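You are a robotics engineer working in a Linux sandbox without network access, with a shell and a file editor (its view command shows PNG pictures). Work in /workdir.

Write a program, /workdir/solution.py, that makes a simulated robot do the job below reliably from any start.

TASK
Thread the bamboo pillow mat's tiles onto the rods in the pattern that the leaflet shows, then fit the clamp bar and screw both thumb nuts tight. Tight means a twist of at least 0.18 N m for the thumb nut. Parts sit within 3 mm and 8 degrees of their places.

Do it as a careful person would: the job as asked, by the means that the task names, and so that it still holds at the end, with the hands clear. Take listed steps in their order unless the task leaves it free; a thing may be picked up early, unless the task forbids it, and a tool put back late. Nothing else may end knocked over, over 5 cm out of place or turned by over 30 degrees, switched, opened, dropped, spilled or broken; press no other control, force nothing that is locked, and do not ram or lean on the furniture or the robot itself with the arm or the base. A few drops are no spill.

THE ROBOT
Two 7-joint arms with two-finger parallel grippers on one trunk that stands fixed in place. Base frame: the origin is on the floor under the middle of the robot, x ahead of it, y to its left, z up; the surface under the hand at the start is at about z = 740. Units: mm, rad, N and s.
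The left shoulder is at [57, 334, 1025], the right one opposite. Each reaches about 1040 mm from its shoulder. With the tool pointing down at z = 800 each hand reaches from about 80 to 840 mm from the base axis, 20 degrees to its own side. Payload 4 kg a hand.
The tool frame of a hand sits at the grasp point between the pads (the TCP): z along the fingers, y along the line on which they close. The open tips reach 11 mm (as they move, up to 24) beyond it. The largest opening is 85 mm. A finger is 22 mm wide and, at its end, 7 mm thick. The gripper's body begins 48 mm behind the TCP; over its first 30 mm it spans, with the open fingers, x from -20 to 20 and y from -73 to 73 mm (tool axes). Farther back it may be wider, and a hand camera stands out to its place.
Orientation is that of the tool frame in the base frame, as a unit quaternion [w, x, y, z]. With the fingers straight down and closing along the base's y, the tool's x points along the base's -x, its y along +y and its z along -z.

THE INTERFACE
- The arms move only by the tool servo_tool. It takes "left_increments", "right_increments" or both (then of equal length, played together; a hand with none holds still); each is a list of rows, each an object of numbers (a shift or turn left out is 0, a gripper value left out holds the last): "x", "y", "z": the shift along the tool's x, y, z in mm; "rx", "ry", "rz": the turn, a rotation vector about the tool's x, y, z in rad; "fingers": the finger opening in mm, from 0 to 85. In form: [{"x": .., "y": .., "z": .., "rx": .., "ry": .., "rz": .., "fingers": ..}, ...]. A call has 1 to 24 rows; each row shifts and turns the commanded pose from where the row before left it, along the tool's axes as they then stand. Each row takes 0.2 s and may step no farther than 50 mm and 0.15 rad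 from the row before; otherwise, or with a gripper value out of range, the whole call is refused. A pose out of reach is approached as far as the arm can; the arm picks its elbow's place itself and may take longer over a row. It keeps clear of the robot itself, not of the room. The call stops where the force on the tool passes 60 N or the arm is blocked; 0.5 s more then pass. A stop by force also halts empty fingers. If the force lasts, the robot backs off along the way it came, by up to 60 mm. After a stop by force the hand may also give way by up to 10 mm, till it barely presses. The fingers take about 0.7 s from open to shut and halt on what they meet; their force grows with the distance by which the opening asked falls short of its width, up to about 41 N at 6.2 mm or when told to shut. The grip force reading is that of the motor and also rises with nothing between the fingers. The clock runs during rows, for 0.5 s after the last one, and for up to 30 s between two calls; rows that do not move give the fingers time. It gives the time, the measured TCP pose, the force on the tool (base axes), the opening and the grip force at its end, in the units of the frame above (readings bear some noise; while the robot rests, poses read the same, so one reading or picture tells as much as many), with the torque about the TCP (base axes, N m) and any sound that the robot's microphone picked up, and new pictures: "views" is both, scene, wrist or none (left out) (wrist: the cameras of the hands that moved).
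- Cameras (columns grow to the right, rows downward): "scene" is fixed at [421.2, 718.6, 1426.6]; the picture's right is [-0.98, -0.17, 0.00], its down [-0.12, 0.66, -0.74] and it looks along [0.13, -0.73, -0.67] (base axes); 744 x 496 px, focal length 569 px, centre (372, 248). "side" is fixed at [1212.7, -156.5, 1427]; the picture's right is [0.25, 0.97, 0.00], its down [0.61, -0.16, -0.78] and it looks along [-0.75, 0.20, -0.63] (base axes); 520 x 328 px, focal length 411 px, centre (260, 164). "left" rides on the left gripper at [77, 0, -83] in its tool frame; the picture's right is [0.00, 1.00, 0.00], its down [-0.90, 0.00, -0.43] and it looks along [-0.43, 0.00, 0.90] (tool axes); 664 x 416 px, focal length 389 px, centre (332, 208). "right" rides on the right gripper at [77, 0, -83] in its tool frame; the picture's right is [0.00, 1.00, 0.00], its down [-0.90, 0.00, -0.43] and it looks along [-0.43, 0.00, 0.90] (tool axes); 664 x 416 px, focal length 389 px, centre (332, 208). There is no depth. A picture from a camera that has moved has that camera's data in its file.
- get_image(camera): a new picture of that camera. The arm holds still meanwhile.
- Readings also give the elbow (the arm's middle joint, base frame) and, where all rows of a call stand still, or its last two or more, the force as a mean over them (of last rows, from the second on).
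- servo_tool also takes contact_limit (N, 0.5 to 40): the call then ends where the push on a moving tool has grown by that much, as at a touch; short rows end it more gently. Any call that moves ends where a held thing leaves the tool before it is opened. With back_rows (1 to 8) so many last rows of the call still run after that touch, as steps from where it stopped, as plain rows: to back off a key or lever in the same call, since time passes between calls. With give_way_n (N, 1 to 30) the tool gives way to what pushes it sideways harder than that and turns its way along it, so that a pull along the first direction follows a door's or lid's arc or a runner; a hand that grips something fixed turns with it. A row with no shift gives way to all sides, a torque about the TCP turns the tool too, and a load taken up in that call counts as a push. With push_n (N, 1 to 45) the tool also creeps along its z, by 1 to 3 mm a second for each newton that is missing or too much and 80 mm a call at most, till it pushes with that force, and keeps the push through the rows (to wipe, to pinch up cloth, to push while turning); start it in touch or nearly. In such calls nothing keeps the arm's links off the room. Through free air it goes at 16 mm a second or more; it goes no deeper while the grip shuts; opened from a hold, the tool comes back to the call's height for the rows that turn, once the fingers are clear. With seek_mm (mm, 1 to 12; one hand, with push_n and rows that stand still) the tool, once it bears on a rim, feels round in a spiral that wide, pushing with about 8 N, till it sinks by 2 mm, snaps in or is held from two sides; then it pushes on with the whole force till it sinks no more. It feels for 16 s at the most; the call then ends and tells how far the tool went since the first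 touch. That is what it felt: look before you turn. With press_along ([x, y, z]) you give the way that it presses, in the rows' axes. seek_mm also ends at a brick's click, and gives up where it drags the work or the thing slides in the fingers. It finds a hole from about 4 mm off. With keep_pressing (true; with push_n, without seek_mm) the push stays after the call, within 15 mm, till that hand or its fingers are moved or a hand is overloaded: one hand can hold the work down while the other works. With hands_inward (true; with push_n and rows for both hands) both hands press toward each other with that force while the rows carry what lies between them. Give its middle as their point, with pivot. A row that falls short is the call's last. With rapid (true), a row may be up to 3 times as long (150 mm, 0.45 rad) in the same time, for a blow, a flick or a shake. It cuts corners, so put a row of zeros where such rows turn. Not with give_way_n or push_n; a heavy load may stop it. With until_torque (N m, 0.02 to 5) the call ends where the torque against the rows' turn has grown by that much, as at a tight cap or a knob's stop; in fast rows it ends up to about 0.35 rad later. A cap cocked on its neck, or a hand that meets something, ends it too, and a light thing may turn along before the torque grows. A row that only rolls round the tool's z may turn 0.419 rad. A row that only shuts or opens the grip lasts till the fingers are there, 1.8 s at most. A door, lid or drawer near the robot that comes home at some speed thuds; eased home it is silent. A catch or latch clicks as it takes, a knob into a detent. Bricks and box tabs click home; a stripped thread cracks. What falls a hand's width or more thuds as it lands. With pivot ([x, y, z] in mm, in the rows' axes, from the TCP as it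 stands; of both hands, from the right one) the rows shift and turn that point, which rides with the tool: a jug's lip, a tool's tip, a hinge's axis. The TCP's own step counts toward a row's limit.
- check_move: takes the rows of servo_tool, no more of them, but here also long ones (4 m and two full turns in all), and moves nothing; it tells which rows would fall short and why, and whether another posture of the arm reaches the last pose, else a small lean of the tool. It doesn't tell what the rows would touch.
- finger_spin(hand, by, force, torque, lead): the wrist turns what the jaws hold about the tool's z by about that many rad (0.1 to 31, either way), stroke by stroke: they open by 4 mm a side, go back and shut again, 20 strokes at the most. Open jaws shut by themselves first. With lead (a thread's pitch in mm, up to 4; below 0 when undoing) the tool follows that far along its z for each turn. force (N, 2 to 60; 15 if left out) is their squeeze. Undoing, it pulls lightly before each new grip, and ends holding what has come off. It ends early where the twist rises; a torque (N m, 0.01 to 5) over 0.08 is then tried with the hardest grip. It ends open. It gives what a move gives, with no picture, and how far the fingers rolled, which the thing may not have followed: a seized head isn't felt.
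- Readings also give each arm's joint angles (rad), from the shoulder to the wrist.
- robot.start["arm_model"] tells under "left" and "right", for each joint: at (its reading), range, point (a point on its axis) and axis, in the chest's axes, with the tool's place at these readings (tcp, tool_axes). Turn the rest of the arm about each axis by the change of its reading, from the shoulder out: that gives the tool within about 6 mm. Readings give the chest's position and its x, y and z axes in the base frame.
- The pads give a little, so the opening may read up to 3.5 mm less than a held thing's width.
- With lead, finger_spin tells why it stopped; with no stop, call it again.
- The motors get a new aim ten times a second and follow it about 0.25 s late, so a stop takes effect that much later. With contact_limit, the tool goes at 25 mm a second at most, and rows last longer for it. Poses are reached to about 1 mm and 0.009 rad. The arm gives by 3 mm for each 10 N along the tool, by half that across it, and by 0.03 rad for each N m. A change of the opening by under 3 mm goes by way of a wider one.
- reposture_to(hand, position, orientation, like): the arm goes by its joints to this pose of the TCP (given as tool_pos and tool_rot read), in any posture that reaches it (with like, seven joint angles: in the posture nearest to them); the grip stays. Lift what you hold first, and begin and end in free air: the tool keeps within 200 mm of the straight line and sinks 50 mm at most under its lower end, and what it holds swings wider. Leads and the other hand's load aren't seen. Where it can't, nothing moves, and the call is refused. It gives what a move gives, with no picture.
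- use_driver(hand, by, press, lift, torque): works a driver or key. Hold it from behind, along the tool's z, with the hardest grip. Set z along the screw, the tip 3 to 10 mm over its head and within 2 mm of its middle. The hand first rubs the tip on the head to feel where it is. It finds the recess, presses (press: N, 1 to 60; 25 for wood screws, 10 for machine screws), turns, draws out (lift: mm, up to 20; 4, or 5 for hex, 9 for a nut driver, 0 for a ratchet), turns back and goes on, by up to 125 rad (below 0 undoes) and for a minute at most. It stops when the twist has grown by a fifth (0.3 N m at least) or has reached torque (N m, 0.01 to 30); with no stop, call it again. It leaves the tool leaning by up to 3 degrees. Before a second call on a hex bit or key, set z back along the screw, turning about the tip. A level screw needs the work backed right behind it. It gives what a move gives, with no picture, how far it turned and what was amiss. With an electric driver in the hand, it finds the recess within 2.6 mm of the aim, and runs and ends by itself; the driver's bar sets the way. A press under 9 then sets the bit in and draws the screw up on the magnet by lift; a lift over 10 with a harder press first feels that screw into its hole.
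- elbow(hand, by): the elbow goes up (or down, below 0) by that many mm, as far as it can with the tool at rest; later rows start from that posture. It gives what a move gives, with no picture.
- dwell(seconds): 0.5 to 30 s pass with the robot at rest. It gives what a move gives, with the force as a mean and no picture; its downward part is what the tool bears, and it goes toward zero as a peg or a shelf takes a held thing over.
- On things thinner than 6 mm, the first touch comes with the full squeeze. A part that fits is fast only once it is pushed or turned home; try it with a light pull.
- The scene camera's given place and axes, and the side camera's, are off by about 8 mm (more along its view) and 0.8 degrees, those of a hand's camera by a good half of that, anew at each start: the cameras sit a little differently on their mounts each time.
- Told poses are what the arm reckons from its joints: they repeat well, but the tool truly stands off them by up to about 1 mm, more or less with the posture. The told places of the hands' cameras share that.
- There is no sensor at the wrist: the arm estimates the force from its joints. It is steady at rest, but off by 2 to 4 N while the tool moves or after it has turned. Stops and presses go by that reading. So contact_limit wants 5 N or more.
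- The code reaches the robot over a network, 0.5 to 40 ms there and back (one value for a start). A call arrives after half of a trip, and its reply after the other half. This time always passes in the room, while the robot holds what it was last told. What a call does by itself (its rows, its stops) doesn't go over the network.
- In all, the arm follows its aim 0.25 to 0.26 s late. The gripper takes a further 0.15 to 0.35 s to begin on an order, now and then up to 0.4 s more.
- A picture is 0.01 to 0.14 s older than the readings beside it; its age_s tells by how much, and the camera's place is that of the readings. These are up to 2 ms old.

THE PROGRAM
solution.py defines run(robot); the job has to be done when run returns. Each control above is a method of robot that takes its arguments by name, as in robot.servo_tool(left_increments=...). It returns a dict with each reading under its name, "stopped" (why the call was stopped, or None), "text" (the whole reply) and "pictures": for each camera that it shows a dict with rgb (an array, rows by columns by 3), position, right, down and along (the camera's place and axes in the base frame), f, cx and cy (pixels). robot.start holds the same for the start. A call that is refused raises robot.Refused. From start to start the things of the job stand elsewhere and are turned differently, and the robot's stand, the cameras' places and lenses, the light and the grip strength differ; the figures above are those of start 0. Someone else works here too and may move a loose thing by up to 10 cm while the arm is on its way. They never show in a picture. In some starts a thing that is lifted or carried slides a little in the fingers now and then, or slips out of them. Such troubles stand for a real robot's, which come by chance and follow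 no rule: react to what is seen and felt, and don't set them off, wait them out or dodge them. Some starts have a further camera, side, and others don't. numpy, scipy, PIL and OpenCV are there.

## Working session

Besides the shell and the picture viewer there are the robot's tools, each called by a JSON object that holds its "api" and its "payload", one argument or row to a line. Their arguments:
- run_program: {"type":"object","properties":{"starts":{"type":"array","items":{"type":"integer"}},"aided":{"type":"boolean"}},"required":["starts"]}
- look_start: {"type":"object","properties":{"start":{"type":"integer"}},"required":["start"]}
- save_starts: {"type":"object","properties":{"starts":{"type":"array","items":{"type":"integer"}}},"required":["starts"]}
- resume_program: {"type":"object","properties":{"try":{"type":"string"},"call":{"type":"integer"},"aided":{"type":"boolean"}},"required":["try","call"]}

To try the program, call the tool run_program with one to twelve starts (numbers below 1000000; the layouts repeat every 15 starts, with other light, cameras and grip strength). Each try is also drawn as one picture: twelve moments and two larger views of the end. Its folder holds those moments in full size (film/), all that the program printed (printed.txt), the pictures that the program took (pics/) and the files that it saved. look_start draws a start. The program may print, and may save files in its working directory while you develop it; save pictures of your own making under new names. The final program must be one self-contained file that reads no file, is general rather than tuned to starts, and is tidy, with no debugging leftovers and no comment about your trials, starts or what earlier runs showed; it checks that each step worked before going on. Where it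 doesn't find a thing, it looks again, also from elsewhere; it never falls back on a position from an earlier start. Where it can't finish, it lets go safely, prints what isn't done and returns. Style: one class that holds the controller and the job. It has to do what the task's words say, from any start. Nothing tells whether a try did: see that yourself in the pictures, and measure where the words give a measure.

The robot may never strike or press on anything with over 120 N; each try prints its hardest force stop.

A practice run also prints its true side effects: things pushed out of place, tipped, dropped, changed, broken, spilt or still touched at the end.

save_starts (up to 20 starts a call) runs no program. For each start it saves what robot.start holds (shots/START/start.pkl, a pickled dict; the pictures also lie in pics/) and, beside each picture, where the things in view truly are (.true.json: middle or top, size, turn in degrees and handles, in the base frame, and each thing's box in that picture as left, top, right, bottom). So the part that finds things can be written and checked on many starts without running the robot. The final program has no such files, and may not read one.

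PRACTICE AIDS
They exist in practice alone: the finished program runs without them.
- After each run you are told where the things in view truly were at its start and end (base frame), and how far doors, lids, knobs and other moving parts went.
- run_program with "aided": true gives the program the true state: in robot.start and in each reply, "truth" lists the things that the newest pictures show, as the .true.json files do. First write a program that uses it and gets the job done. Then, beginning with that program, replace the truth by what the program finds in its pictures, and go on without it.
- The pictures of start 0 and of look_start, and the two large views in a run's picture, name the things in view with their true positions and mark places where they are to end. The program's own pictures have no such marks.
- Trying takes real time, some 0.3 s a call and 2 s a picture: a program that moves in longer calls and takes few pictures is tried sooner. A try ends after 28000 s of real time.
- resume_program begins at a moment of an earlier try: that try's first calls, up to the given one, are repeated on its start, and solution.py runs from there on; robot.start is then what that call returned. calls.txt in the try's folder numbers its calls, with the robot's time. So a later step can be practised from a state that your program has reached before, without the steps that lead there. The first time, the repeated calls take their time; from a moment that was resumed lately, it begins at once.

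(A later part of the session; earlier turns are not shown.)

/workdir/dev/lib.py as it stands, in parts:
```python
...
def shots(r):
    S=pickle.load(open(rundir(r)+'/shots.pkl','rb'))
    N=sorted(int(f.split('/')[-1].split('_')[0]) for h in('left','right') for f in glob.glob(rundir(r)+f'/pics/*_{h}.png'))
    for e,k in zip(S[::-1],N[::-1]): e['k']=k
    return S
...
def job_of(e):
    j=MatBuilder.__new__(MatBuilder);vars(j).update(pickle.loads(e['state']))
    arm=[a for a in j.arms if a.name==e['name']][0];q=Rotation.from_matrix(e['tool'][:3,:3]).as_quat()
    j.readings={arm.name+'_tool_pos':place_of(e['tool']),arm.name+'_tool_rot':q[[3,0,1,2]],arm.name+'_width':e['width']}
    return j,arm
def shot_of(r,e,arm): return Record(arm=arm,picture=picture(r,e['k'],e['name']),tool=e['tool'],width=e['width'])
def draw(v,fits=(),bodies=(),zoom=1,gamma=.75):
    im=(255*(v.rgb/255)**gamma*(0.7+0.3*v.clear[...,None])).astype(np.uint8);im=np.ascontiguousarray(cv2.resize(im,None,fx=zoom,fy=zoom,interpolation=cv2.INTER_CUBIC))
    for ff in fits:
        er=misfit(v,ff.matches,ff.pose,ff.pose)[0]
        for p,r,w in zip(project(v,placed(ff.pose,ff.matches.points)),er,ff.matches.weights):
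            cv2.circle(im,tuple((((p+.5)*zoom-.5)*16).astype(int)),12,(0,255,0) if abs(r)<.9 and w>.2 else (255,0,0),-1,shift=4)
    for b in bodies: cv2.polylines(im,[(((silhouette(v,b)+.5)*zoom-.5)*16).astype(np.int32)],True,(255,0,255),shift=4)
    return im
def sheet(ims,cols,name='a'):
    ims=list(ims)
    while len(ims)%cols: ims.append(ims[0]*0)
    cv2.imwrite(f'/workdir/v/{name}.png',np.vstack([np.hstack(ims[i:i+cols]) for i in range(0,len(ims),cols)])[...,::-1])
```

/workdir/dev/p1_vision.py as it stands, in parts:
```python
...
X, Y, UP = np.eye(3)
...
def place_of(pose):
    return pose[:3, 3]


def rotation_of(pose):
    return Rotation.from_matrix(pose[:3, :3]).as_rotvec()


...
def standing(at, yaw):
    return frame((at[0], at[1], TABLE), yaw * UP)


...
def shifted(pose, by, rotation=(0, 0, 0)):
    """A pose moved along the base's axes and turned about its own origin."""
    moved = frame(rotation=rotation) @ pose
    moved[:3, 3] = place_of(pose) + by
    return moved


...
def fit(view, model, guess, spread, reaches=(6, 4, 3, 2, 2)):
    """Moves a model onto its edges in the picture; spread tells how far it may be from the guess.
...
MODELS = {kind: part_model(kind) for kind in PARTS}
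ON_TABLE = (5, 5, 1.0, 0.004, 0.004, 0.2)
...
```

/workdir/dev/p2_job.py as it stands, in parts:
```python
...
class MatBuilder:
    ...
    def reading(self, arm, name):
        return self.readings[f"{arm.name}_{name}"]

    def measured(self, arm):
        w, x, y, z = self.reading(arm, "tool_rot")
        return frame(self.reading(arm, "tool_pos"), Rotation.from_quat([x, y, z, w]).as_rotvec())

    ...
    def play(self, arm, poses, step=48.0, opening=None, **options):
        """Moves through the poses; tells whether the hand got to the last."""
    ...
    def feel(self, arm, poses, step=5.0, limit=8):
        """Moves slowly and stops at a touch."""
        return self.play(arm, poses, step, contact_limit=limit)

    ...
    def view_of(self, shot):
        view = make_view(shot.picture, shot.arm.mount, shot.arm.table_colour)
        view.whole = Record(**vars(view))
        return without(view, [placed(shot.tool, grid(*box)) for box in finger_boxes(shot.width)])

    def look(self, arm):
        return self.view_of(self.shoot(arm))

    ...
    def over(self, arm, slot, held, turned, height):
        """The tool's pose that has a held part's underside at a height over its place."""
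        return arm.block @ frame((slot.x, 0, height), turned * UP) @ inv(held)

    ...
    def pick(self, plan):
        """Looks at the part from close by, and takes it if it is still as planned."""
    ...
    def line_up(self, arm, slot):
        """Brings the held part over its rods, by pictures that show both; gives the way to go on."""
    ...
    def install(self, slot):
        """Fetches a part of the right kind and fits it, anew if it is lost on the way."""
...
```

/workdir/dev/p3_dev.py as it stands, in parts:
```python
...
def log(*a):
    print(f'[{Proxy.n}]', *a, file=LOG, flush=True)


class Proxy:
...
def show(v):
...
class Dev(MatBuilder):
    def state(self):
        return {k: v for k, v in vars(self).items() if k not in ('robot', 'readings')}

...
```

```bash
cd /workdir && sed -n 330,700p dev/p2_job.py; cat dev/p3_dev.py; cat build.py; cat dev/lib.py
```

```text
                found.append(part)
        self.parts = found

    def search(self, found, near):
        """Looks over the table, from near a place outward and then from other sides, till found() holds."""
        places = sorted(grid((360, -440), (860, 440), 190), key=lambda place: norm(place - near[:2]))
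        for swing, place in product((0.5, 1.9, -1.4), [near[:2]] + places):
            if found():
                break
            shot = self.shoot_at(self.nearer_arm(place), place, swing, 340)
            if shot:
                view = self.view_of(shot)
                if self.leaflet is None:
                    self.note_leaflet([view])
                self.note(view)
        return found()

    def survey(self):
        """Finds the block, the leaflet and the parts, and calibrates both hand cameras."""
        shots = []
        for swing, middle in ((0.5, 210), (1.6, 60), (-1.2, 380)):
            for arm, x in product(self.arms, (400, 620, 830)):
                shots.append(self.shoot_at(arm, np.array([x, middle * arm.side]), swing))
            shots = [shot for shot in shots if shot]
            for arm in self.arms:
                colours = [chroma(shot.picture["rgb"][:250:2, ::2]) for shot in shots if shot.arm is arm]
                arm.table_colour = np.median(np.reshape(colours, (-1, 2)), 0)
            if self.calibrate_cameras(shots):
                break
        else:
            raise RuntimeError("the block with the rods is nowhere to be seen")
        self.note_leaflet(map(self.view_of, shots))
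        for arm, swing in product(self.arms[::-1], (0.3, 1.7, 3.1, 4.5)):
            shots.append(self.shoot_at(arm, place_of(self.block), swing, 340))
        shots = [shot for shot in shots if shot]
        if len(self.calibrate_cameras(shots)) < len(self.arms):
            self.arms = [arm for arm in self.arms if not np.allclose(arm.mount, np.eye(4))]
        views = [self.view_of(shot) for shot in shots]
        self.note_leaflet(views)
        for view in views:
            self.note(view)

    def measure_load(self, arm, view):
        """Finds how the part sits in the fingers, also if it has slid."""
        load, tool = arm.load, self.measured(arm)
        model, shape = MODELS[load.kind], body(load.kind)
        across = abs(load.held[1, :3])
        spread = np.r_[4 - 2.5 * across, 0.004 + 0.1 * across]
        found = fit(view.whole, model, tool @ load.held, spread)
        if found.score < 0.68:
            pad = frame((0, 0, 17))
            slides = product(range(-12, 13, 3), range(-6, 19, 3), np.linspace(-0.6, 0.6, 13))
            guesses = [tool @ pad @ frame((x, 0, z), tilt * Y) @ inv(pad) @ load.held for x, z, tilt in slides]
            guesses.sort(key=lambda pose: -likeness(view.whole, placed(pose, shape), view.masks[model.colour], 0.3))
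            fits = [found] + [fit(view.whole, model, guess, spread, (8, 6, 4, 3, 2, 2)) for guess in guesses[:12]]
            found = max(fits, key=lambda result: result.score)
        if found.score < 0.45:
            return False
        load.held = inv(tool) @ found.pose
        return True

    def measure_block(self, arm, view):
        """Finds the block as this arm's camera has it in its present posture."""
        if arm.load:
            view = without(view, [placed(self.measured(arm) @ arm.load.held, body(arm.load.kind))])
        found = fit(view, block_model(self.mat_height()), arm.block, (1.2, 1.5, 0.7, 0.004, 0.002, 0.01))
        if found.score < 0.55:
            return False
        tips = found.pose @ frame(ROD_TOPS.min() * UP)
        arm.block = self.block = frame(place_of(tips) - ROD_TOPS.min() * UP, yaw_of(tips) * UP)
        return True

    def find_block(self, arm):
        """Looks for the block anew, from several sides."""
        for distance, swing in product((380, 450), (0.5, 1.9, -1.4)):
            shot = self.shoot_at(arm, place_of(self.block), swing, distance)
            found = shot and self.sight_block(self.view_of(shot))
            if found:
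                return self.set_block(found.pose)
        raise RuntimeError("the block with the rods is no longer to be seen")

    # ------------------------------------------------------------ planning

    def over(self, arm, slot, held, turned, height):
        """The tool's pose that has a held part's underside at a height over its place."""
        return arm.block @ frame((slot.x, 0, height), turned * UP) @ inv(held)

    def delivery(self, arm, slot, held, width):
        """The best way round to bring a part onto its rods, and the height at which to let it go."""
        rods, board, boxes = self.rod_points(), self.leaflet_points(), hand_boxes(width)
        lift = ROD_TOPS.max() if slot.kind == "nut" else slot.z
        ways = []
        for turned in np.arange(0, 2 * PI, PI / 6 if slot.kind == "nut" else PI):
            top = self.over(arm, slot, held, turned, SAFE - TABLE)
            if not within_reach(arm, top) or (slot.kind != "nut" and abs(held[1, 1]) < 0.9):
                continue
            for drop in range(0, 81 if slot.kind in PATTERN[0] else 1, 3):
                low = self.over(arm, slot, held, turned, lift + drop)
                if clearance(low, boxes, rods) > 3.2:
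                    if within_reach(arm, low) and clearance(low, boxes, board) > 12:
                        state = posture(arm, top)
                        cost = (max(drop - 63, 0) / 20 + max(state.stretch - 690, 0) / 60
                                + abs(state.roll) / 20 + (abs(state.roll) > 2.8))
                        ways.append(Record(turned=turned, height=lift + drop, cost=cost))
                    break
        return min(ways, key=lambda way: way.cost, default=None)

    def grip_room(self, arm, grip, points):
        """How much room the hand has as it takes a part, or sets it down, and lifts it."""
        opening, load = grip.width + PLAY, Record(kind=grip.part.kind, held=grip.held)
        own = placed(grip.tool @ grip.held, body(load.kind))
        if lowest(grip.tool, grip.width) < TABLE + 0.5 or clearance(grip.tool, hand_boxes(opening), own) < 2:
            return 0.0
        way = column(arm, grip.tool, opening, load)
        return min([self.room(way[0], opening, None, points)]
                   + [self.room(tool, opening, load, points) for tool in way[1:]])

    def reachable(self, arm, tool):
        return within_reach(arm, tool) and within_reach(arm, shifted(tool, HOVER * UP))

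    def direct_grips(self, slot, parts, known):
        """Grips by which a part can go straight onto its rods, the easiest first."""
        ways = []
        for arm, part in product(self.arms, parts):
            for grip in grips(part) if upright(part.pose) else ():
                if self.reachable(arm, grip.tool):
                    key = arm.name, grip.tilt, grip.width
                    if key not in known:
                        known[key] = self.delivery(arm, slot, grip.held, grip.width)
                    if known[key]:
                        grip.arm, grip.spot = arm, None
                        grip.cost = self.effort(arm, grip) + known[key].cost
                        ways.append(grip)
        return sorted(ways, key=lambda grip: grip.cost)

    def effort(self, arm, grip):
        state = posture(arm, grip.tool)
        return (2 * abs(grip.tilt) + (grip.tilt < 0) / 10 + (arm is not self.active) / 4 + abs(state.roll) / 20
                + (abs(state.roll) > 2.8) / 2 + max(state.stretch - 690, 0) / 60 + grip.part.misses
                + max(-arm.side * grip.tool[1, 3], 0) / 400)

    def relay_spot(self, grip, slot, known):
        """A free place to stand a part on, from which it can go straight onto its rods."""
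        points, kind = self.obstacles(grip.part), grip.part.kind
        flipped = frame(PARTS[kind].size[2] * UP, PI * X)
        middle = np.array([500, np.clip(self.block[1, 3], -100, 100)])
        for at in sorted(grid((340, -320), (660, 320), 40), key=lambda at: norm(at - middle)):
            if norm(points[:, :2] - at, axis=1).min() < 55:
                continue
            for yaw, held in product(np.arange(8) * PI / 4, (grip.held, grip.held @ flipped)):
                part = Record(kind=kind, pose=standing(at, yaw), misses=0)
                down = Record(part=part, tool=part.pose @ inv(held), held=held, width=grip.width)
                if (down.tool[2, 2] < -0.4 and self.reachable(grip.arm, down.tool)
                        and posture(grip.arm, down.tool).bend > 0.5
                        and self.grip_room(grip.arm, down, points) > 15
                        and any(self.grip_room(way.arm, way, points) > 15
                                for way in self.direct_grips(slot, [part], known)[:2])):
                    return down
        return None

    def plan(self, slot):
        """Chooses a part, an arm and a grip; a part that cannot go straight on is first moved or stood up."""
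        parts, known = [part for part in self.parts if part.kind == slot.kind], {}
        points = {id(part): self.obstacles(part) for part in parts}
        direct = self.direct_grips(slot, parts, known)
        indirect = [Record(**vars(grip), arm=arm) for arm, part in product(self.arms, parts)
                    for grip in grips(part) if self.reachable(arm, grip.tool)]
        indirect = [grip for grip in indirect if abs(grip.held[1, 2]) < 0.3]
        indirect.sort(key=lambda grip: self.effort(grip.arm, grip))
        for least in (7.0, 3.0):
            for grip in direct:
                if self.grip_room(grip.arm, grip, points[id(grip.part)]) > least:
                    return grip
            for grip in indirect:
                if upright(grip.part.pose) or grip.tilt < -0.5:
                    if self.grip_room(grip.arm, grip, points[id(grip.part)]) > least:
                        grip.spot = self.relay_spot(grip, slot, known)
                        if grip.spot:
                            return grip
        return None

    # ------------------------------------------------------------ handling

    def pick(self, plan):
        """Looks at the part from close by, and takes it if it is still as planned."""
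        arm, kind = plan.arm, plan.part.kind
        plan.part.misses += 1
        if not self.travel(arm, shifted(plan.tool, HOVER * UP), plan.width + PLAY):
            return False
        view = self.look(arm)
        self.parts = [part for part in self.parts if part is not plan.part]
        self.note(view)
        near = [part for part in self.parts if part.kind == kind and apart(part.pose, plan.part.pose) < 20]
        part = near[0] if near else confirm(view, kind, plan.part.pose, (10, 7, 5, 3, 2))
        if not part:
            self.search(self.all_found, place_of(plan.tool))
            return False
        self.parts = [other for other in self.parts if other is not part] + [part]
        part.misses = plan.part.misses
        grip = min(grips(part), key=lambda grip: norm(rotation_of(grip.tool @ inv(plan.tool))))
        if (grip.width != plan.width or norm(rotation_of(grip.tool @ inv(plan.tool))) > 0.3
                or self.grip_room(arm, grip, self.obstacles(part)) < 2):
            return False
        if not self.feel(arm, [shifted(grip.tool, 30 * UP), grip.tool]):
            return False
        self.fingers(arm, 0)
        held = grip.held if plan.spot is None else grip.held @ inv(plan.held) @ plan.spot.held
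        arm.load = Record(kind=kind, held=held, width=grip.width)
        if not self.holding(arm):
            self.fingers(arm, grip.width + PLAY)
            return False
        self.parts = [other for other in self.parts if other is not part]
        return True

    def let_go(self, arm):
        self.fingers(arm, arm.load.width + PLAY)
        arm.load = None

    def set_down(self, arm, spot):
        """Stands the held part on the table."""
        pose = spot.part.pose
        if self.travel(arm, shifted(pose @ inv(arm.load.held), HOVER * UP)) and self.holding(arm):
            self.measure_load(arm, self.look(arm))
            tool = pose @ inv(arm.load.held)
            if self.feel(arm, [shifted(tool, 6 * UP)]):
                self.feel(arm, [shifted(tool, -0.8 * UP)], 1.5, limit=6)
        if self.holding(arm):
            self.let_go(arm)
            self.parts.append(spot.part)

    def line_up(self, arm, slot):
        """Brings the held part over its rods, by pictures that show both; gives the way to go on."""
        for _ in range(5):
            way = self.holding(arm) and self.delivery(arm, slot, arm.load.held, arm.load.width)
            if not way:
                return None
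            if not self.travel(arm, self.over(arm, slot, arm.load.held, way.turned, SAFE - TABLE + 1)):
                continue
            view = self.look(arm)
            if not self.holding(arm) or not self.measure_load(arm, view):
                return None
            if not self.measure_block(arm, view):
                self.find_block(arm)
                continue
            change = self.over(arm, slot, arm.load.held, way.turned, SAFE - TABLE + 1) @ inv(arm.aim)
            if apart(change @ arm.aim, arm.aim) < 4 and norm(rotation_of(change)) < 0.04:
                return way
        return None

    def thread(self, arm, slot):
        """Lowers the held part onto its rods as far as the hand can follow, and lets it go."""
        tips = ROD_TOPS[abs(RODS - slot.x) < PARTS[slot.kind].size[0] / 2]
        for nudge in NUDGES:
            way = self.line_up(arm, slot)
            if not way:
                return False
            aside = arm.block[:3, :2] @ nudge
            above, entered, low = (shifted(self.over(arm, slot, arm.load.held, way.turned, height), aside)
                                   for height in (tips.max() + 3, tips.min() - 5, way.height))
            level = shifted(above, (arm.aim[2, 3] - above[2, 3]) * UP)
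            self.feel(arm, [level] + between(level, above, 5) + between(above, entered, 1.5) + [low], limit=6)
            if not self.holding(arm):
                return True
            if (arm.aim @ arm.load.held)[2, 3] < arm.block[2, 3] + max(way.height + 4, tips.min() - 25):
                self.let_go(arm)
                return True
        return False

    def seated(self, arm, slot):
        """Checks from the side that a part of the right colour is down in its place."""
        (low, high), colour = bounds(slot.kind), PARTS[slot.kind].colour
        start = column(arm, arm.aim, arm.opening)[-1]
        sides = sorted((1, -1), key=lambda side: side * arm.block[:3, 1] @ (place_of(start) - arm.shoulder))
        for side, distance in product(sides, (120, 80)):
            tool = drawn_in(arm, shifted(start, side * distance * arm.block[:3, 1]))
            if self.room(tool, arm.opening, None, self.leaflet_points()) < 20 or not self.travel(arm, tool):
                continue
            view = self.look(arm)
            face = grid((low[0] + 3, side * high[1], 2), (high[0] - 3, side * high[1], high[2] - 2))
            seen, inside, _ = cover(view, placed(arm.block @ frame((slot.x, 0, slot.z)), face), view.masks[colour])
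            if seen > 0.4 and inside > 0.7:
                slot.done = True
                self.note(view)
                return True
        return False

    def all_found(self):
        wanted = [slot.kind for slot in self.slots if not slot.done]
        kinds = [part.kind for part in self.parts]
        return all(kinds.count(kind) >= wanted.count(kind) for kind in PARTS)

    def install(self, slot):
        """Fetches a part of the right kind and fits it, anew if it is lost on the way."""
        for _ in range(10):
            plan = self.plan(slot)
            if plan is None:
                if not self.search(lambda: self.plan(slot), place_of(self.active.aim)):
                    raise RuntimeError(f"no part for {slot.name} can be found and taken")
                continue
            if not self.pick(plan):
                continue
            if plan.spot:
                self.set_down(plan.arm, plan.spot)
            elif self.thread(plan.arm, slot) and self.seated(plan.arm, slot):
                return
            else:
                raise RuntimeError(f"{slot.name} is not in its place")
        raise RuntimeError(f"{slot.name} could not be fitted")

    def run(self):
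        try:
            self.survey()
            self.search(lambda: self.leaflet is not None and self.all_found(), place_of(self.block))
            for slot in self.slots[:17]:
                self.install(slot)
        except (RuntimeError, self.robot.Refused) as trouble:
            print(f"Stopped: {trouble}.")
        for arm in self.arms:
            self.park(arm)
        missing = [slot.name for slot in self.slots if not slot.done]
        print("Not done: " + ", ".join(missing) + "." if missing else "The mat is built and both nuts are tight.")


def run(robot):
    MatBuilder(robot).run()


# ================================================================ development only
import pickle, time, traceback, os
np.set_printoptions(suppress=True, precision=1, linewidth=200)
LOG = open('log.txt', 'w')
SHOTS = []


def log(*a):
    print(f'[{Proxy.n}]', *a, file=LOG, flush=True)


class Proxy:
    n = 0

    def __init__(self, robot):
        self.r, self.start, self.Refused = robot, robot.start, robot.Refused

    def __getattr__(self, name):
        def call(**kw):
            Proxy.n += 1
            out = getattr(self.r, name)(**kw)
            if out.get('stopped'):
                log('   STOPPED', name, out['stopped'])
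            extra = {k: v for k, v in out.items() if k not in ('t', 'text', 'pictures', 'stopped', 'truth') and not k.startswith(('left_', 'right_', 'chest', 'taken', 'stop')) and 'joints allow' not in k}
            if extra:
                log('   extra', name, extra)
            return out
        return call


def show(v):
    if isinstance(v, np.ndarray) and v.shape == (4, 4):
        return f'<{v[0,3]:.1f} {v[1,3]:.1f} {v[2,3]:.1f} y{np.degrees(yaw_of(v)):.1f}>'
    if isinstance(v, Record):
        if hasattr(v, 'shoulder'): return v.name[0].upper()
        if hasattr(v, 'done'): return v.kind + ':' + v.name
        if hasattr(v, 'rgb') or hasattr(v, 'picture'): return 'pic'
        return '{' + ' '.join(f'{k}={show(x)}' for k, x in vars(v).items() if k not in ('matches', 'held')) + '}'
    if isinstance(v, (float, np.floating)): return f'{v:.2f}'
    if callable(v): return 'f'
    return str(v)


_fit = fit
LAST = []


def fit(*a, **k):
    LAST.append(_fit(*a, **k))
    del LAST[:-20]
    return LAST[-1]


class Dev(MatBuilder):
    def state(self):
        return {k: v for k, v in vars(self).items() if k not in ('robot', 'readings')}

    def shoot(self, arm):
        shot = super().shoot(arm)
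        SHOTS.append(dict(n=Proxy.n, tag=[f.name for f in traceback.extract_stack()[-6:-1] if f.name not in ('wrapped', 'look')][-1], name=arm.name, tool=shot.tool, width=shot.width, state=pickle.dumps(self.state())))
        return shot

    def settle(self, arm):
        m = self.measured(arm)
        e, r = place_of(m) - place_of(arm.aim), rotation_of(m @ inv(arm.aim))
        ok = super().settle(arm)
        if not ok or norm(e) > 1.5:
            log('   off', arm.name, show(m), e, 1000 * r, self.reading(arm, 'joint angles'))
        if self.reading(arm, 'joint angles')[5] < 0:
            log('   flipped', arm.name)
        return ok

    def measure_load(self, arm, view):
        before = arm.load.held
        LAST.clear()
        ok = super().measure_load(arm, view)
        d = inv(before) @ arm.load.held
        log('  load', ok, 'score', [round(f.score, 2) for f in LAST[:1]], round(max(f.score for f in LAST), 2), 'moved', place_of(d), (1000 * rotation_of(d)).round(), 'y', round(arm.load.held[1, 3], 1), 'w', self.reading(arm, 'width'))
        return ok

    def measure_block(self, arm, view):
        before = arm.block
        ok = super().measure_block(arm, view)
        log('  block', ok, round(LAST[-1].score, 2), len(LAST[-1].matches.points), 'moved', place_of(inv(before) @ arm.block), show(arm.block))
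        return ok

    def feel(self, arm, poses, *a, **k):
        ok = super().feel(arm, poses, *a, **k)
        if not ok:
            log('   touch', show(arm.aim), 'goal', show(poses[-1]), 'F', self.reading(arm, 'contact_force'), 'w', self.reading(arm, 'width'))
        return ok

    def install(self, slot):
        if not slot.done:
            pickle.dump(self.state(), open(f'state{Proxy.n}.pkl', 'wb'))
            log('== install', show(slot), 't', self.readings['t'], 'real', round(time.time() - T0))
            super().install(slot)

    def survey(self):
        if self.block is None:
            super().survey()
            for arm in self.arms:
                log('mount', arm.name, place_of(arm.mount), 1000 * rotation_of(arm.mount), 'table', arm.table_colour * 100)
            log('block', show(self.block), 'leaflet', show(self.leaflet))
            log('parts', len(self.parts), *[f'{p.kind}{show(p.pose)}{p.score:.1f}' for p in sorted(self.parts, key=lambda p: p.kind)])


def traced(name):
    def wrapped(self, *a, **k):
        t = time.process_time()
        out = getattr(MatBuilder, name)(self, *a, **k)
        t = time.process_time() - t
        if name not in QUIET or not out or QUIET[name]:
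            log(' ', name, *([] if name in ('pick', 'plan') else map(show, a)), '->', show(out), f'cpu {t:.0f}' if t > 3 else '')
        return out
    return wrapped


QUIET = dict(pick=0, thread=0, seated=0, line_up=0, go=0)
for _name in ('plan', 'pick', 'thread', 'seated', 'line_up', 'set_down', 'search', 'find_block', 'go', 'fasten', 'tighten', 'recover'):
    if hasattr(MatBuilder, _name):
        setattr(Dev, _name, traced(_name))


def run(robot):
    global T0
    T0 = time.time()
    try:
        if RESUME:
            job = Dev.__new__(Dev)
            job.robot, job.readings = Proxy(robot), robot.start
            vars(job).update(pickle.load(open(RESUME, 'rb')))
            Proxy.n = int(RESUME.split('state')[-1][:-4])
        else:
            job = Dev(Proxy(robot))
        globals().get('experiment', Dev.run)(job)
        log('END', [s.name for s in job.slots if not s.done], 't', job.readings['t'], 'real', round(time.time() - T0))
    except Exception:
        log(traceback.format_exc())
        print('CRASH')
    pickle.dump(SHOTS, open('shots.pkl', 'wb'))
"""build.py final | dev [resume_state.pkl] [experiment.py]"""
import sys,os
s=open('dev/p1_vision.py').read()+open('dev/p2_job.py').read()
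if sys.argv[1]=='dev':
    res=[os.path.abspath(a) for a in sys.argv[2:] if a.endswith('.pkl')]
    s+=open('dev/p3_dev.py').read()+f'\nRESUME = {res[0] if res else None!r}\n'
    for a in sys.argv[2:]:
        if a.endswith('.py'): s+=open(a).read()
open('solution.py','w').write(s);compile(s,'solution.py','exec')
import pickle,json,glob,sys,time
exec(open('/workdir/dev/p1_vision.py').read()+open('/workdir/dev/p2_job.py').read())
np.set_printoptions(suppress=True,precision=1,linewidth=170)
def rundir(r): return glob.glob(f'/workdir/runs/{r}*')[0] if not r.startswith('/') else r
def shots(r):
    S=pickle.load(open(rundir(r)+'/shots.pkl','rb'))
    N=sorted(int(f.split('/')[-1].split('_')[0]) for h in('left','right') for f in glob.glob(rundir(r)+f'/pics/*_{h}.png'))
    for e,k in zip(S[::-1],N[::-1]): e['k']=k
    return S
def picture(r,n,name):
    b=f'{rundir(r)}/pics/{n:03d}_{name}';p=json.load(open(b+'.json'));p['rgb']=cv2.imread(b+'.png')[...,::-1].copy();return p
def job_of(e):
    j=MatBuilder.__new__(MatBuilder);vars(j).update(pickle.loads(e['state']))
    arm=[a for a in j.arms if a.name==e['name']][0];q=Rotation.from_matrix(e['tool'][:3,:3]).as_quat()
    j.readings={arm.name+'_tool_pos':place_of(e['tool']),arm.name+'_tool_rot':q[[3,0,1,2]],arm.name+'_width':e['width']}
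    return j,arm
def shot_of(r,e,arm): return Record(arm=arm,picture=picture(r,e['k'],e['name']),tool=e['tool'],width=e['width'])
def draw(v,fits=(),bodies=(),zoom=1,gamma=.75):
    im=(255*(v.rgb/255)**gamma*(0.7+0.3*v.clear[...,None])).astype(np.uint8);im=np.ascontiguousarray(cv2.resize(im,None,fx=zoom,fy=zoom,interpolation=cv2.INTER_CUBIC))
    for ff in fits:
        er=misfit(v,ff.matches,ff.pose,ff.pose)[0]
        for p,r,w in zip(project(v,placed(ff.pose,ff.matches.points)),er,ff.matches.weights):
            cv2.circle(im,tuple((((p+.5)*zoom-.5)*16).astype(int)),12,(0,255,0) if abs(r)<.9 and w>.2 else (255,0,0),-1,shift=4)
    for b in bodies: cv2.polylines(im,[(((silhouette(v,b)+.5)*zoom-.5)*16).astype(np.int32)],True,(255,0,255),shift=4)
    return im
def sheet(ims,cols,name='a'):
    ims=list(ims)
    while len(ims)%cols: ims.append(ims[0]*0)
    cv2.imwrite(f'/workdir/v/{name}.png',np.vstack([np.hstack(ims[i:i+cols]) for i in range(0,len(ims),cols)])[...,::-1])
```

```bash
cd /workdir && ls runs runs/007_start4 && tail -25 runs/007_start4/calls.txt | cut -c1-200 && tail -22 runs/007_start4/log.txt | cut -c1-260
```

```text
runs:
002_start4
003_start4
004_start4
005_start4
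006_start4
007_start4
007_start6

runs/007_start4:
calls.txt
film
film.png
log.txt
pics
printed.txt
shots.pkl
solution.py
state112.pkl
state124.pkl
state136.pkl
state148.pkl
state160.pkl
state172.pkl
state185.pkl
state196.pkl
state208.pkl
state220.pkl
state289.pkl
state31.pkl
state43.pkl
state55.pkl
state71.pkl
state83.pkl
state99.pkl
278 561.2 s get_image
279 564.8 s servo_tool
280 564.8 s get_image
281 567.9 s servo_tool
282 567.9 s get_image
283 570.0 s servo_tool
284 570.0 s get_image
285 575.4 s servo_tool
286 576.7 s servo_tool
287 578.0 s servo_tool
288 580.0 s servo_tool
289 580.0 s get_image
290 582.3 s servo_tool
291 588.0 s servo_tool
292 588.1 s get_image
293 590.9 s servo_tool
294 592.0 s servo_tool
295 594.7 s servo_tool
296 594.7 s get_image
297 600.3 s servo_tool
298 601.4 s servo_tool
299 603.1 s servo_tool
300 603.2 s get_image
301 606.1 s servo_tool
302 607.1 s servo_tool
[269]    off left <544.9 24.4 1026.7 y-101.7> [0.4 0.2 2.8] [-1.3  1.5 -6.8] [0.168, 0.866, -1.089, 0.942, 0.742, 1.667, 0.801]
[270]   find_block L -> None 
[271]    off left <549.5 -4.0 959.0 y-90.2> [-0.3  0.1  1.8] [-0.3  2.5  0. ] [-0.339, 1.038, -1.337, 1.482, 0.574, 0.866, 0.733]
[272]   load True score [np.float64(0.75)] 0.75 moved [-1.   0.   0.1] [-0. 32.  2.] y 0.6 w 12.9
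[272]   block False 0.4 11 moved [ 0. -0.  0.] <549.2 45.7 740.0 y-90.1>
[273]    off left <527.5 46.6 1025.5 y178.6> [0.4 0.3 1.6] [ 4.  -2.1  2.5] [0.044, 0.944, -1.419, 1.077, 0.953, 1.744, 2.039]
[276]   find_block L -> None 
[277]    off left <549.9 -3.7 958.1 y-90.4> [0.4 0.2 1.5] [ 6.2  0.3 -0.5] [-0.36, 1.082, -1.391, 1.494, 0.634, 0.867, 0.705]
[278]   load True score [np.float64(0.74)] 0.74 moved [ 1.2 -0.1 -0.4] [ -0. -36.   1.] y 0.7 w 12.9
[278]   block False 0.32 10 moved [0. 0. 0.] <548.9 45.8 740.0 y-90.1>
[279]    off left <527.3 47.1 1025.2 y178.4> [0.5 0.7 1.3] [ 6.  -0.1 -1.5] [0.044, 0.967, -1.461, 1.072, 0.988, 1.77, 2.03]
[282]   find_block L -> None 
[283]    off left <550.6 -3.2 958.6 y-90.5> [0.8 0.8 1. ] [-0.  -0.2 -0.9] [-0.347, 1.101, -1.433, 1.478, 0.707, 0.92, 0.644]
[284]   load True score [np.float64(0.71)] 0.71 moved [-0.1 -0.1  0.2] [-0.  8.  0.] y 0.8 w 12.9
[284]   block True 0.6 15 moved [-1.1  0.  -0.1] <549.0 47.0 739.9 y-90.3>
[289] == install bar:the clamp bar t 580.0 real 725
[289]   plan -> {part={kind=bar pose=<637.9 69.0 740.3 y-84.0> score=1.77 misses=0} tool=<637.9 69.0 766.7 y-84.0> tilt=0 width=17 arm=L spot=None cost=0.09} 
[296]   load True score [np.float64(0.48)] 0.48 moved [-0.1 -0.  -0.9] [ 0.  3. -1.] y 0.0 w 16.0
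[296]   block True 1.0 94 moved [0.4 0.2 0.3] <549.3 46.6 740.2 y-90.1>
[299]    off left <429.6 47.8 945.1 y-90.2> [0.3 1.  1.7] [ 0.9  1.8 -2.1] [-0.012, 0.77, -1.192, 1.571, 0.728, 1.307, 0.293]
[301]    off left <321.0 440.6 1061.7 y-128.6> [1.  0.6 1.7] [-2.7 -3.5 -2.2] [-1.384, 0.908, -2.147, 1.84, 0.752, 1.82, 1.475]
[302] END ['the thumb nut by the red mark', 'the other thumb nut'] t 607.1 real 758
```

```bash
cd /workdir && cat > dev/e1.py <<'EOF'


def brief(job, arm, tag):
    r = job.readings
    log(tag, show(job.measured(arm)), 'F', job.reading(arm, 'contact_force'), 'T', job.reading(arm, 'wrist_torque'), 'w', job.reading(arm, 'width'), 'g', job.reading(arm, 'grip_force'), 'q7', job.reading(arm, 'joint angles')[6], 'stop', r['stopped'], 't', r['t'])


def experiment(job):
    job.install(job.slots[16])
    pickle.dump(job.state(), open(f'state{Proxy.n}.pkl', 'wb'))
    slot = job.slots[17]
    plan = job.plan(slot)
    arm = plan.arm
    job.pick(plan)
    brief(job, arm, 'picked')
    way = job.line_up(arm, slot)
    pickle.dump(job.state(), open(f'state{Proxy.n}.pkl', 'wb'))
    log('held', place_of(arm.load.held), rotation_of(arm.load.held))
    job.feel(arm, [job.over(arm, slot, arm.load.held, way.turned, 164)])
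    job.feel(arm, [job.over(arm, slot, arm.load.held, way.turned, 150)], 1.0, limit=5)
    brief(job, arm, 'touch')
    log('nut underside', (job.measured(arm) @ arm.load.held)[2, 3] - 740)
    job.look(arm)
    pickle.dump(job.state(), open(f'state{Proxy.n}.pkl', 'wb'))
    n = arm.name
    job.readings = job.robot.servo_tool(**{n + '_increments': [{}] * 3}, push_n=4)
    brief(job, arm, 'push')
    for k in range(3):
        job.readings = job.robot.servo_tool(**{n + '_increments': [{'rz': 0.25}] * 3 + [{}]}, push_n=4)
        brief(job, arm, 'roll')
    log(job.readings['text'])
    for k in range(2):
        job.readings = job.robot.finger_spin(hand=n, by=6.28, lead=0.8, torque=0.22)
        brief(job, arm, 'spin')
        log(job.readings['text'])
        job.look(arm)
    job.robot.get_image(camera='scene')
    arm.load = None
    arm.aim, arm.trust = job.measured(arm), 0
    arm.opening = job.reading(arm, 'width')
    job.play(arm, [shifted(arm.aim, 40 * UP)])
    job.look(arm)
EOF
python3 build.py dev runs/007_start4/state289.pkl dev/e1.py
```

```text
(no output)
```

{"api": "resume_program", "payload": {
  "try": "007_start4",
  "call": 289
}}

```text
start 4: the program ran to its end; ended at 601 s after 10 calls; force stops 0; side effects: bm bar is still touched; picture: runs/008_start4/film.png
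truly, at the start (base frame, mm): threading block middle [550.0, 45.0, 820.0], turned -90.0 degrees; bamboo tile middle [464.0, 37.0, 755.0], turned 45.0 degrees; bamboo tile middle [662.0, -268.0, 755.0], turned -121.0 degrees; bamboo tile middle [674.0, 316.0, 755.0], turned -19.0 degrees; half tile middle [343.0, -183.0, 755.0], turned -105.0 degrees; bamboo tile middle [529.0, 269.0, 755.0], turned 53.0 degrees; bamboo tile middle [469.0, 375.0, 755.0], turned -74.0 degrees; bamboo tile middle [540.0, -262.0, 755.0], turned 146.0 degrees; half tile middle [472.0, 299.0, 755.0], turned -8.0 degrees; bamboo tile middle [669.0, 251.0, 755.0], turned 72.0 degrees; bamboo tile middle [593.0, -168.0, 755.0], turned -145.0 degrees; bamboo tile middle [415.0, -103.0, 755.0], turned 70.0 degrees; half tile middle [485.0, -159.0, 755.0], turned -155.0 degrees; bamboo tile middle [631.0, 198.0, 755.0], turned -178.0 degrees; bamboo tile middle [433.0, -22.0, 755.0], turned 141.0 degrees; bamboo tile middle [833.0, 288.0, 755.0], turned 15.0 degrees
truly, at the end (base frame, mm): threading block middle [550.0, 45.0, 820.0], turned -90.0 degrees; bamboo tile middle [550.0, 85.0, 861.0], turned 90.0 degrees; bamboo tile middle [551.0, 59.0, 831.0], turned -90.0 degrees; bamboo tile middle [550.0, 110.0, 771.0], turned -90.0 degrees; half tile middle [550.0, 122.0, 861.0], turned -90.0 degrees; bamboo tile middle [550.0, 84.0, 801.0], turned -90.0 degrees; bamboo tile middle [551.0, 57.0, 771.0], turned -90.0 degrees; bamboo tile middle [550.0, 110.0, 831.0], turned -90.0 degrees; half tile middle [549.0, -33.0, 771.0], turned -94.0 degrees; bamboo tile middle [550.0, 33.0, 861.0], turned -90.0 degrees; bamboo tile middle [551.0, 31.0, 801.0], turned -90.0 degrees; bamboo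 tile middle [550.0, -19.0, 801.0], turned 90.0 degrees; half tile middle [551.0, -33.0, 831.0], turned -90.0 degrees; bamboo tile middle [551.0, 7.0, 771.0], turned 90.0 degrees; bamboo tile middle [550.0, 6.0, 831.0], turned 90.0 degrees; bamboo tile middle [550.0, -20.0, 861.0], turned -90.0 degrees
CRASH
```

```bash
cd /workdir && cat runs/008_start4/log.txt | cut -c1-260; cat runs/008_start4/calls.txt | tail -12; ls runs/008_start4
```

```text
[289] == install bar:the clamp bar t 580.0 real 0
[289]   plan -> {part={kind=bar pose=<637.9 69.0 740.3 y-84.0> score=1.77 misses=0} tool=<637.9 69.0 766.7 y-84.0> tilt=0 width=17 arm=L spot=None cost=0.09} 
[296]   load True score [np.float64(0.51)] 0.51 moved [-1.2 -0.4 -2.9] [ 0. 31. -0.] y 0.4 w 16.0
[296]   block True 1.0 97 moved [0.6 0.  0.4] <549.1 46.4 740.3 y-90.1>
[297]    STOPPED servo_tool stopped in row 20 (left hand): the force on the tool changed by as much as was asked; the commanded pose now lies on the row's line, as far along as the tool got
[297]    touch <549.5 46.1 914.1 y-90.1> goal <549.5 46.1 905.4 y-90.1> F [0.3, 1.9, -0.4] w 16.0
[299]   load False score [np.float64(0.39)] 0.39 moved [-0.  0.  0.] [-0.  0. -0.] y 0.4 w 16.0
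[299]   line_up L bar:the clamp bar -> None 
[299]   thread L bar:the clamp bar -> False 
[299] Traceback (most recent call last):
  File "solution.py", line 1332, in run
    globals().get('experiment', Dev.run)(job)
    ~~~~~~~~~~~~~~~~~~~~~~~~~~~~~~~~~~~~^^^^^
  File "solution.py", line 1348, in experiment
    job.install(job.slots[16])
    ~~~~~~~~~~~^^^^^^^^^^^^^^^
  File "solution.py", line 1293, in install
    super().install(slot)
    ~~~~~~~~~~~~~~~^^^^^^
  File "solution.py", line 1176, in install
    raise RuntimeError(f"{slot.name} is not in its place")
RuntimeError: the clamp bar is not in its place

288 580.0 s servo_tool
289 580.0 s get_image
290 582.3 s servo_tool
291 588.0 s servo_tool
292 588.1 s get_image
293 590.9 s servo_tool
294 592.0 s servo_tool
295 594.7 s servo_tool
296 594.7 s get_image
297 600.0 s servo_tool
298 601.3 s servo_tool
299 601.3 s get_image
calls.txt
film
film.png
log.txt
pics
printed.txt
shots.pkl
solution.py
state289.pkl
```

```bash
cd /workdir && ls runs/008_start4/pics; cat > /tmp/t.py <<'EOF'
exec(open('/workdir/dev/lib.py').read())
S=shots('008')
ims=[]
for e in S:
    j,arm=job_of(e);sh=shot_of('008',e,arm);v=j.view_of(sh)
    if arm.load:
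        f=fit(v.whole,MODELS['bar'],e['tool']@arm.load.held,np.r_[4,1.5,4,.004,.1,.004])
    else:
        p=[p for p in j.parts if p.kind=='bar'] or [Record(pose=standing((637.9,69),np.radians(-84)))]
        f=fit(v,MODELS['bar'],p[0].pose,ON_TABLE)
    print(e['n'],f.score,len(f.matches.points))
    ims.append(draw(v,[f],zoom=2)[100:700])
sheet(ims,1)
EOF
python3 /tmp/t.py
```

```text
335_left.json
335_left.png
338_left.json
338_left.png
342_left.json
342_left.png
345_left.json
345_left.png
292 0.6136363636363636 176
296 0.5147058823529411 136
299 0.3939393939393939 132
```

View /workdir/v/a.png

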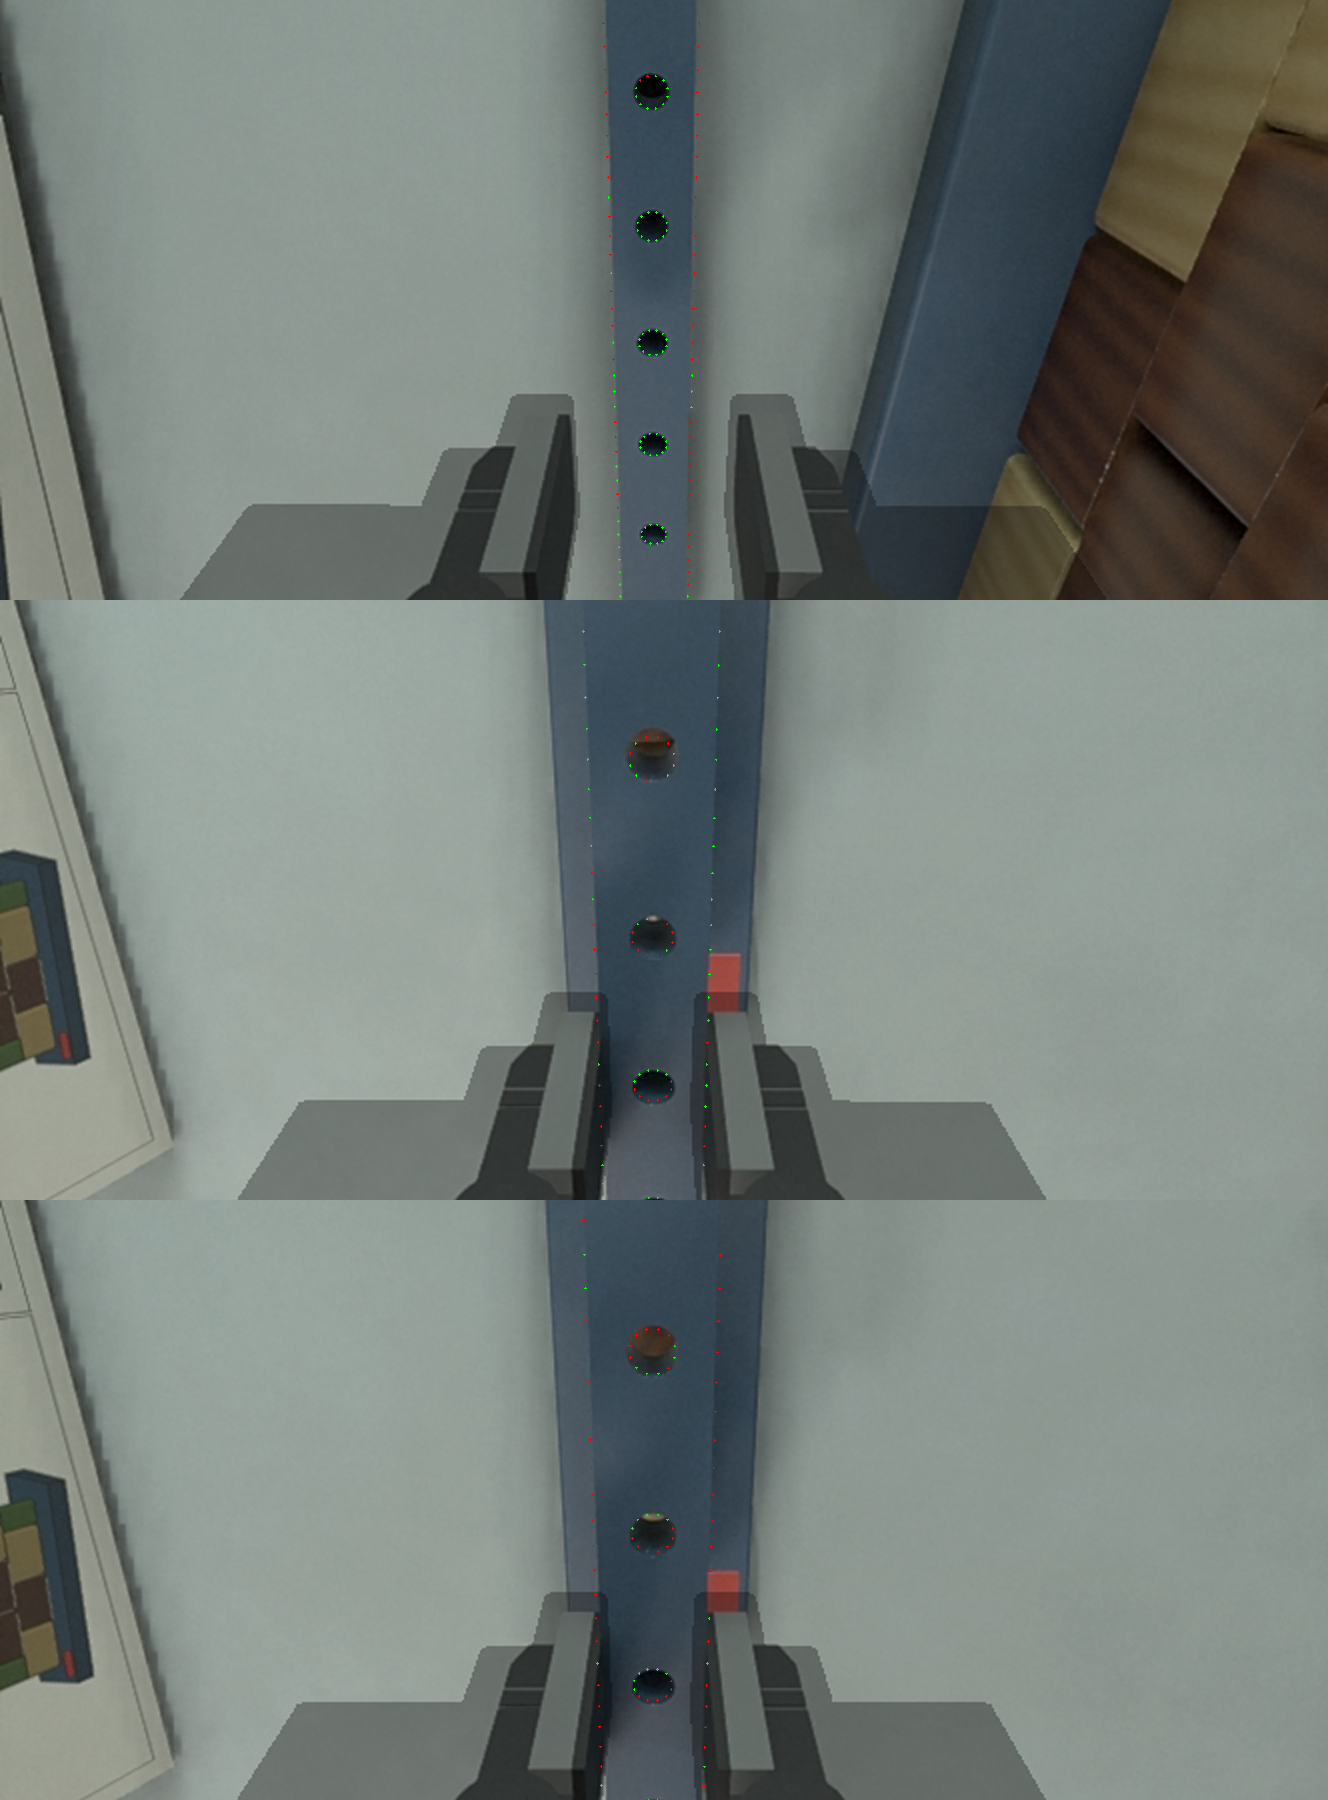

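```bash
cd /workdir && cat dev/t15.py; ls dev
```

```text
src=open('dev/t14.py').read()
import io,contextlib
with contextlib.redirect_stdout(io.StringIO()): exec(src[:src.index('for i,kind in')])
def shape_fit(v,kind,pose,skip_pads):
    P=PARTS[kind];f=fit(v,MODELS[kind],pose,(5,2,10,.01,.2,.03));m=f.matches;p=m.points
    hd=np.min([np.hypot(p[:,0]-h,p[:,1]) for h in P.holes],0);hole=hd<3.2
    if skip_pads: m.weights=m.weights*~((abs(p[:,1])>6)&(p[:,2]>29)&(abs(p[:,0])<14))
    er,sl=misfit(v,m,f.pose,f.pose);g=sl[:,:3]
    hx=np.array(P.holes)[np.argmin([np.hypot(p[:,0]-h,p[:,1]) for h in P.holes],0)]
    rad=unit(np.c_[p[:,0]-hx,p[:,1],0*hx])
    core=bounds(kind)[1]-P.corner;cor=(abs(p[:,0])>core[0]+1e-6)&(abs(p[:,1])>core[1]+1e-6);cn=unit((p-np.sign(p)*core)*[1,1,0])
    B=np.c_[g[:,0]*np.sign(p[:,0])*~hole/2,g[:,1]*np.sign(p[:,1])*~hole/2,-g[:,2]*(p[:,2]<.1),(g*rad).sum(1)*hole,(g*(cn-np.sign(p)*[1,1,0])).sum(1)*cor]
    J=np.c_[sl,B];x=np.zeros(11);K=np.diag(1/np.square([5,5,10,.003,.003,.1,3,3,3,3,3]))*.1
    for _ in range(8):
        w=m.weights/(1+((er+J@x)/.4)**2);x=-np.linalg.solve((J.T*w)@J+K,(J.T*w)@er)
    return place_of(f.pose@twist(x[:6])),x[6:],np.median(abs(er+J@x))
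for i,kind in((24,'dark'),(34,'light')):
    _,v=mk(L[i],mount);F=find_parts(v)
    for q in F:
        if q.kind!='green':print('hover',q.kind,*shape_fit(v,q.kind,q.pose,False))
    p=min(F,key=lambda f:norm(place_of(f.pose)[:2]-place_of(tool(L[i]))[:2])).pose
    g0=inv(tool(L[i+2]))@p
    for j in range(1,6):
        e=L[i+j];v0,v=mk(e,mount);print(e['tag'],kind,*shape_fit(v0,kind,tool(e)@g0,j>1))
base.py
e1.py
lib.py
meas.py
old_p1.py
p1_vision.py
p2_job.py
p3_dev.py
t1.py
t10.py
t11.py
t12.py
t13.py
t14.py
t15.py
t16.py
t2.py
t3.py
t4.py
t5.py
t6.py
t7.py
t8.py
t9.py
x.pkl
x6.pkl
```

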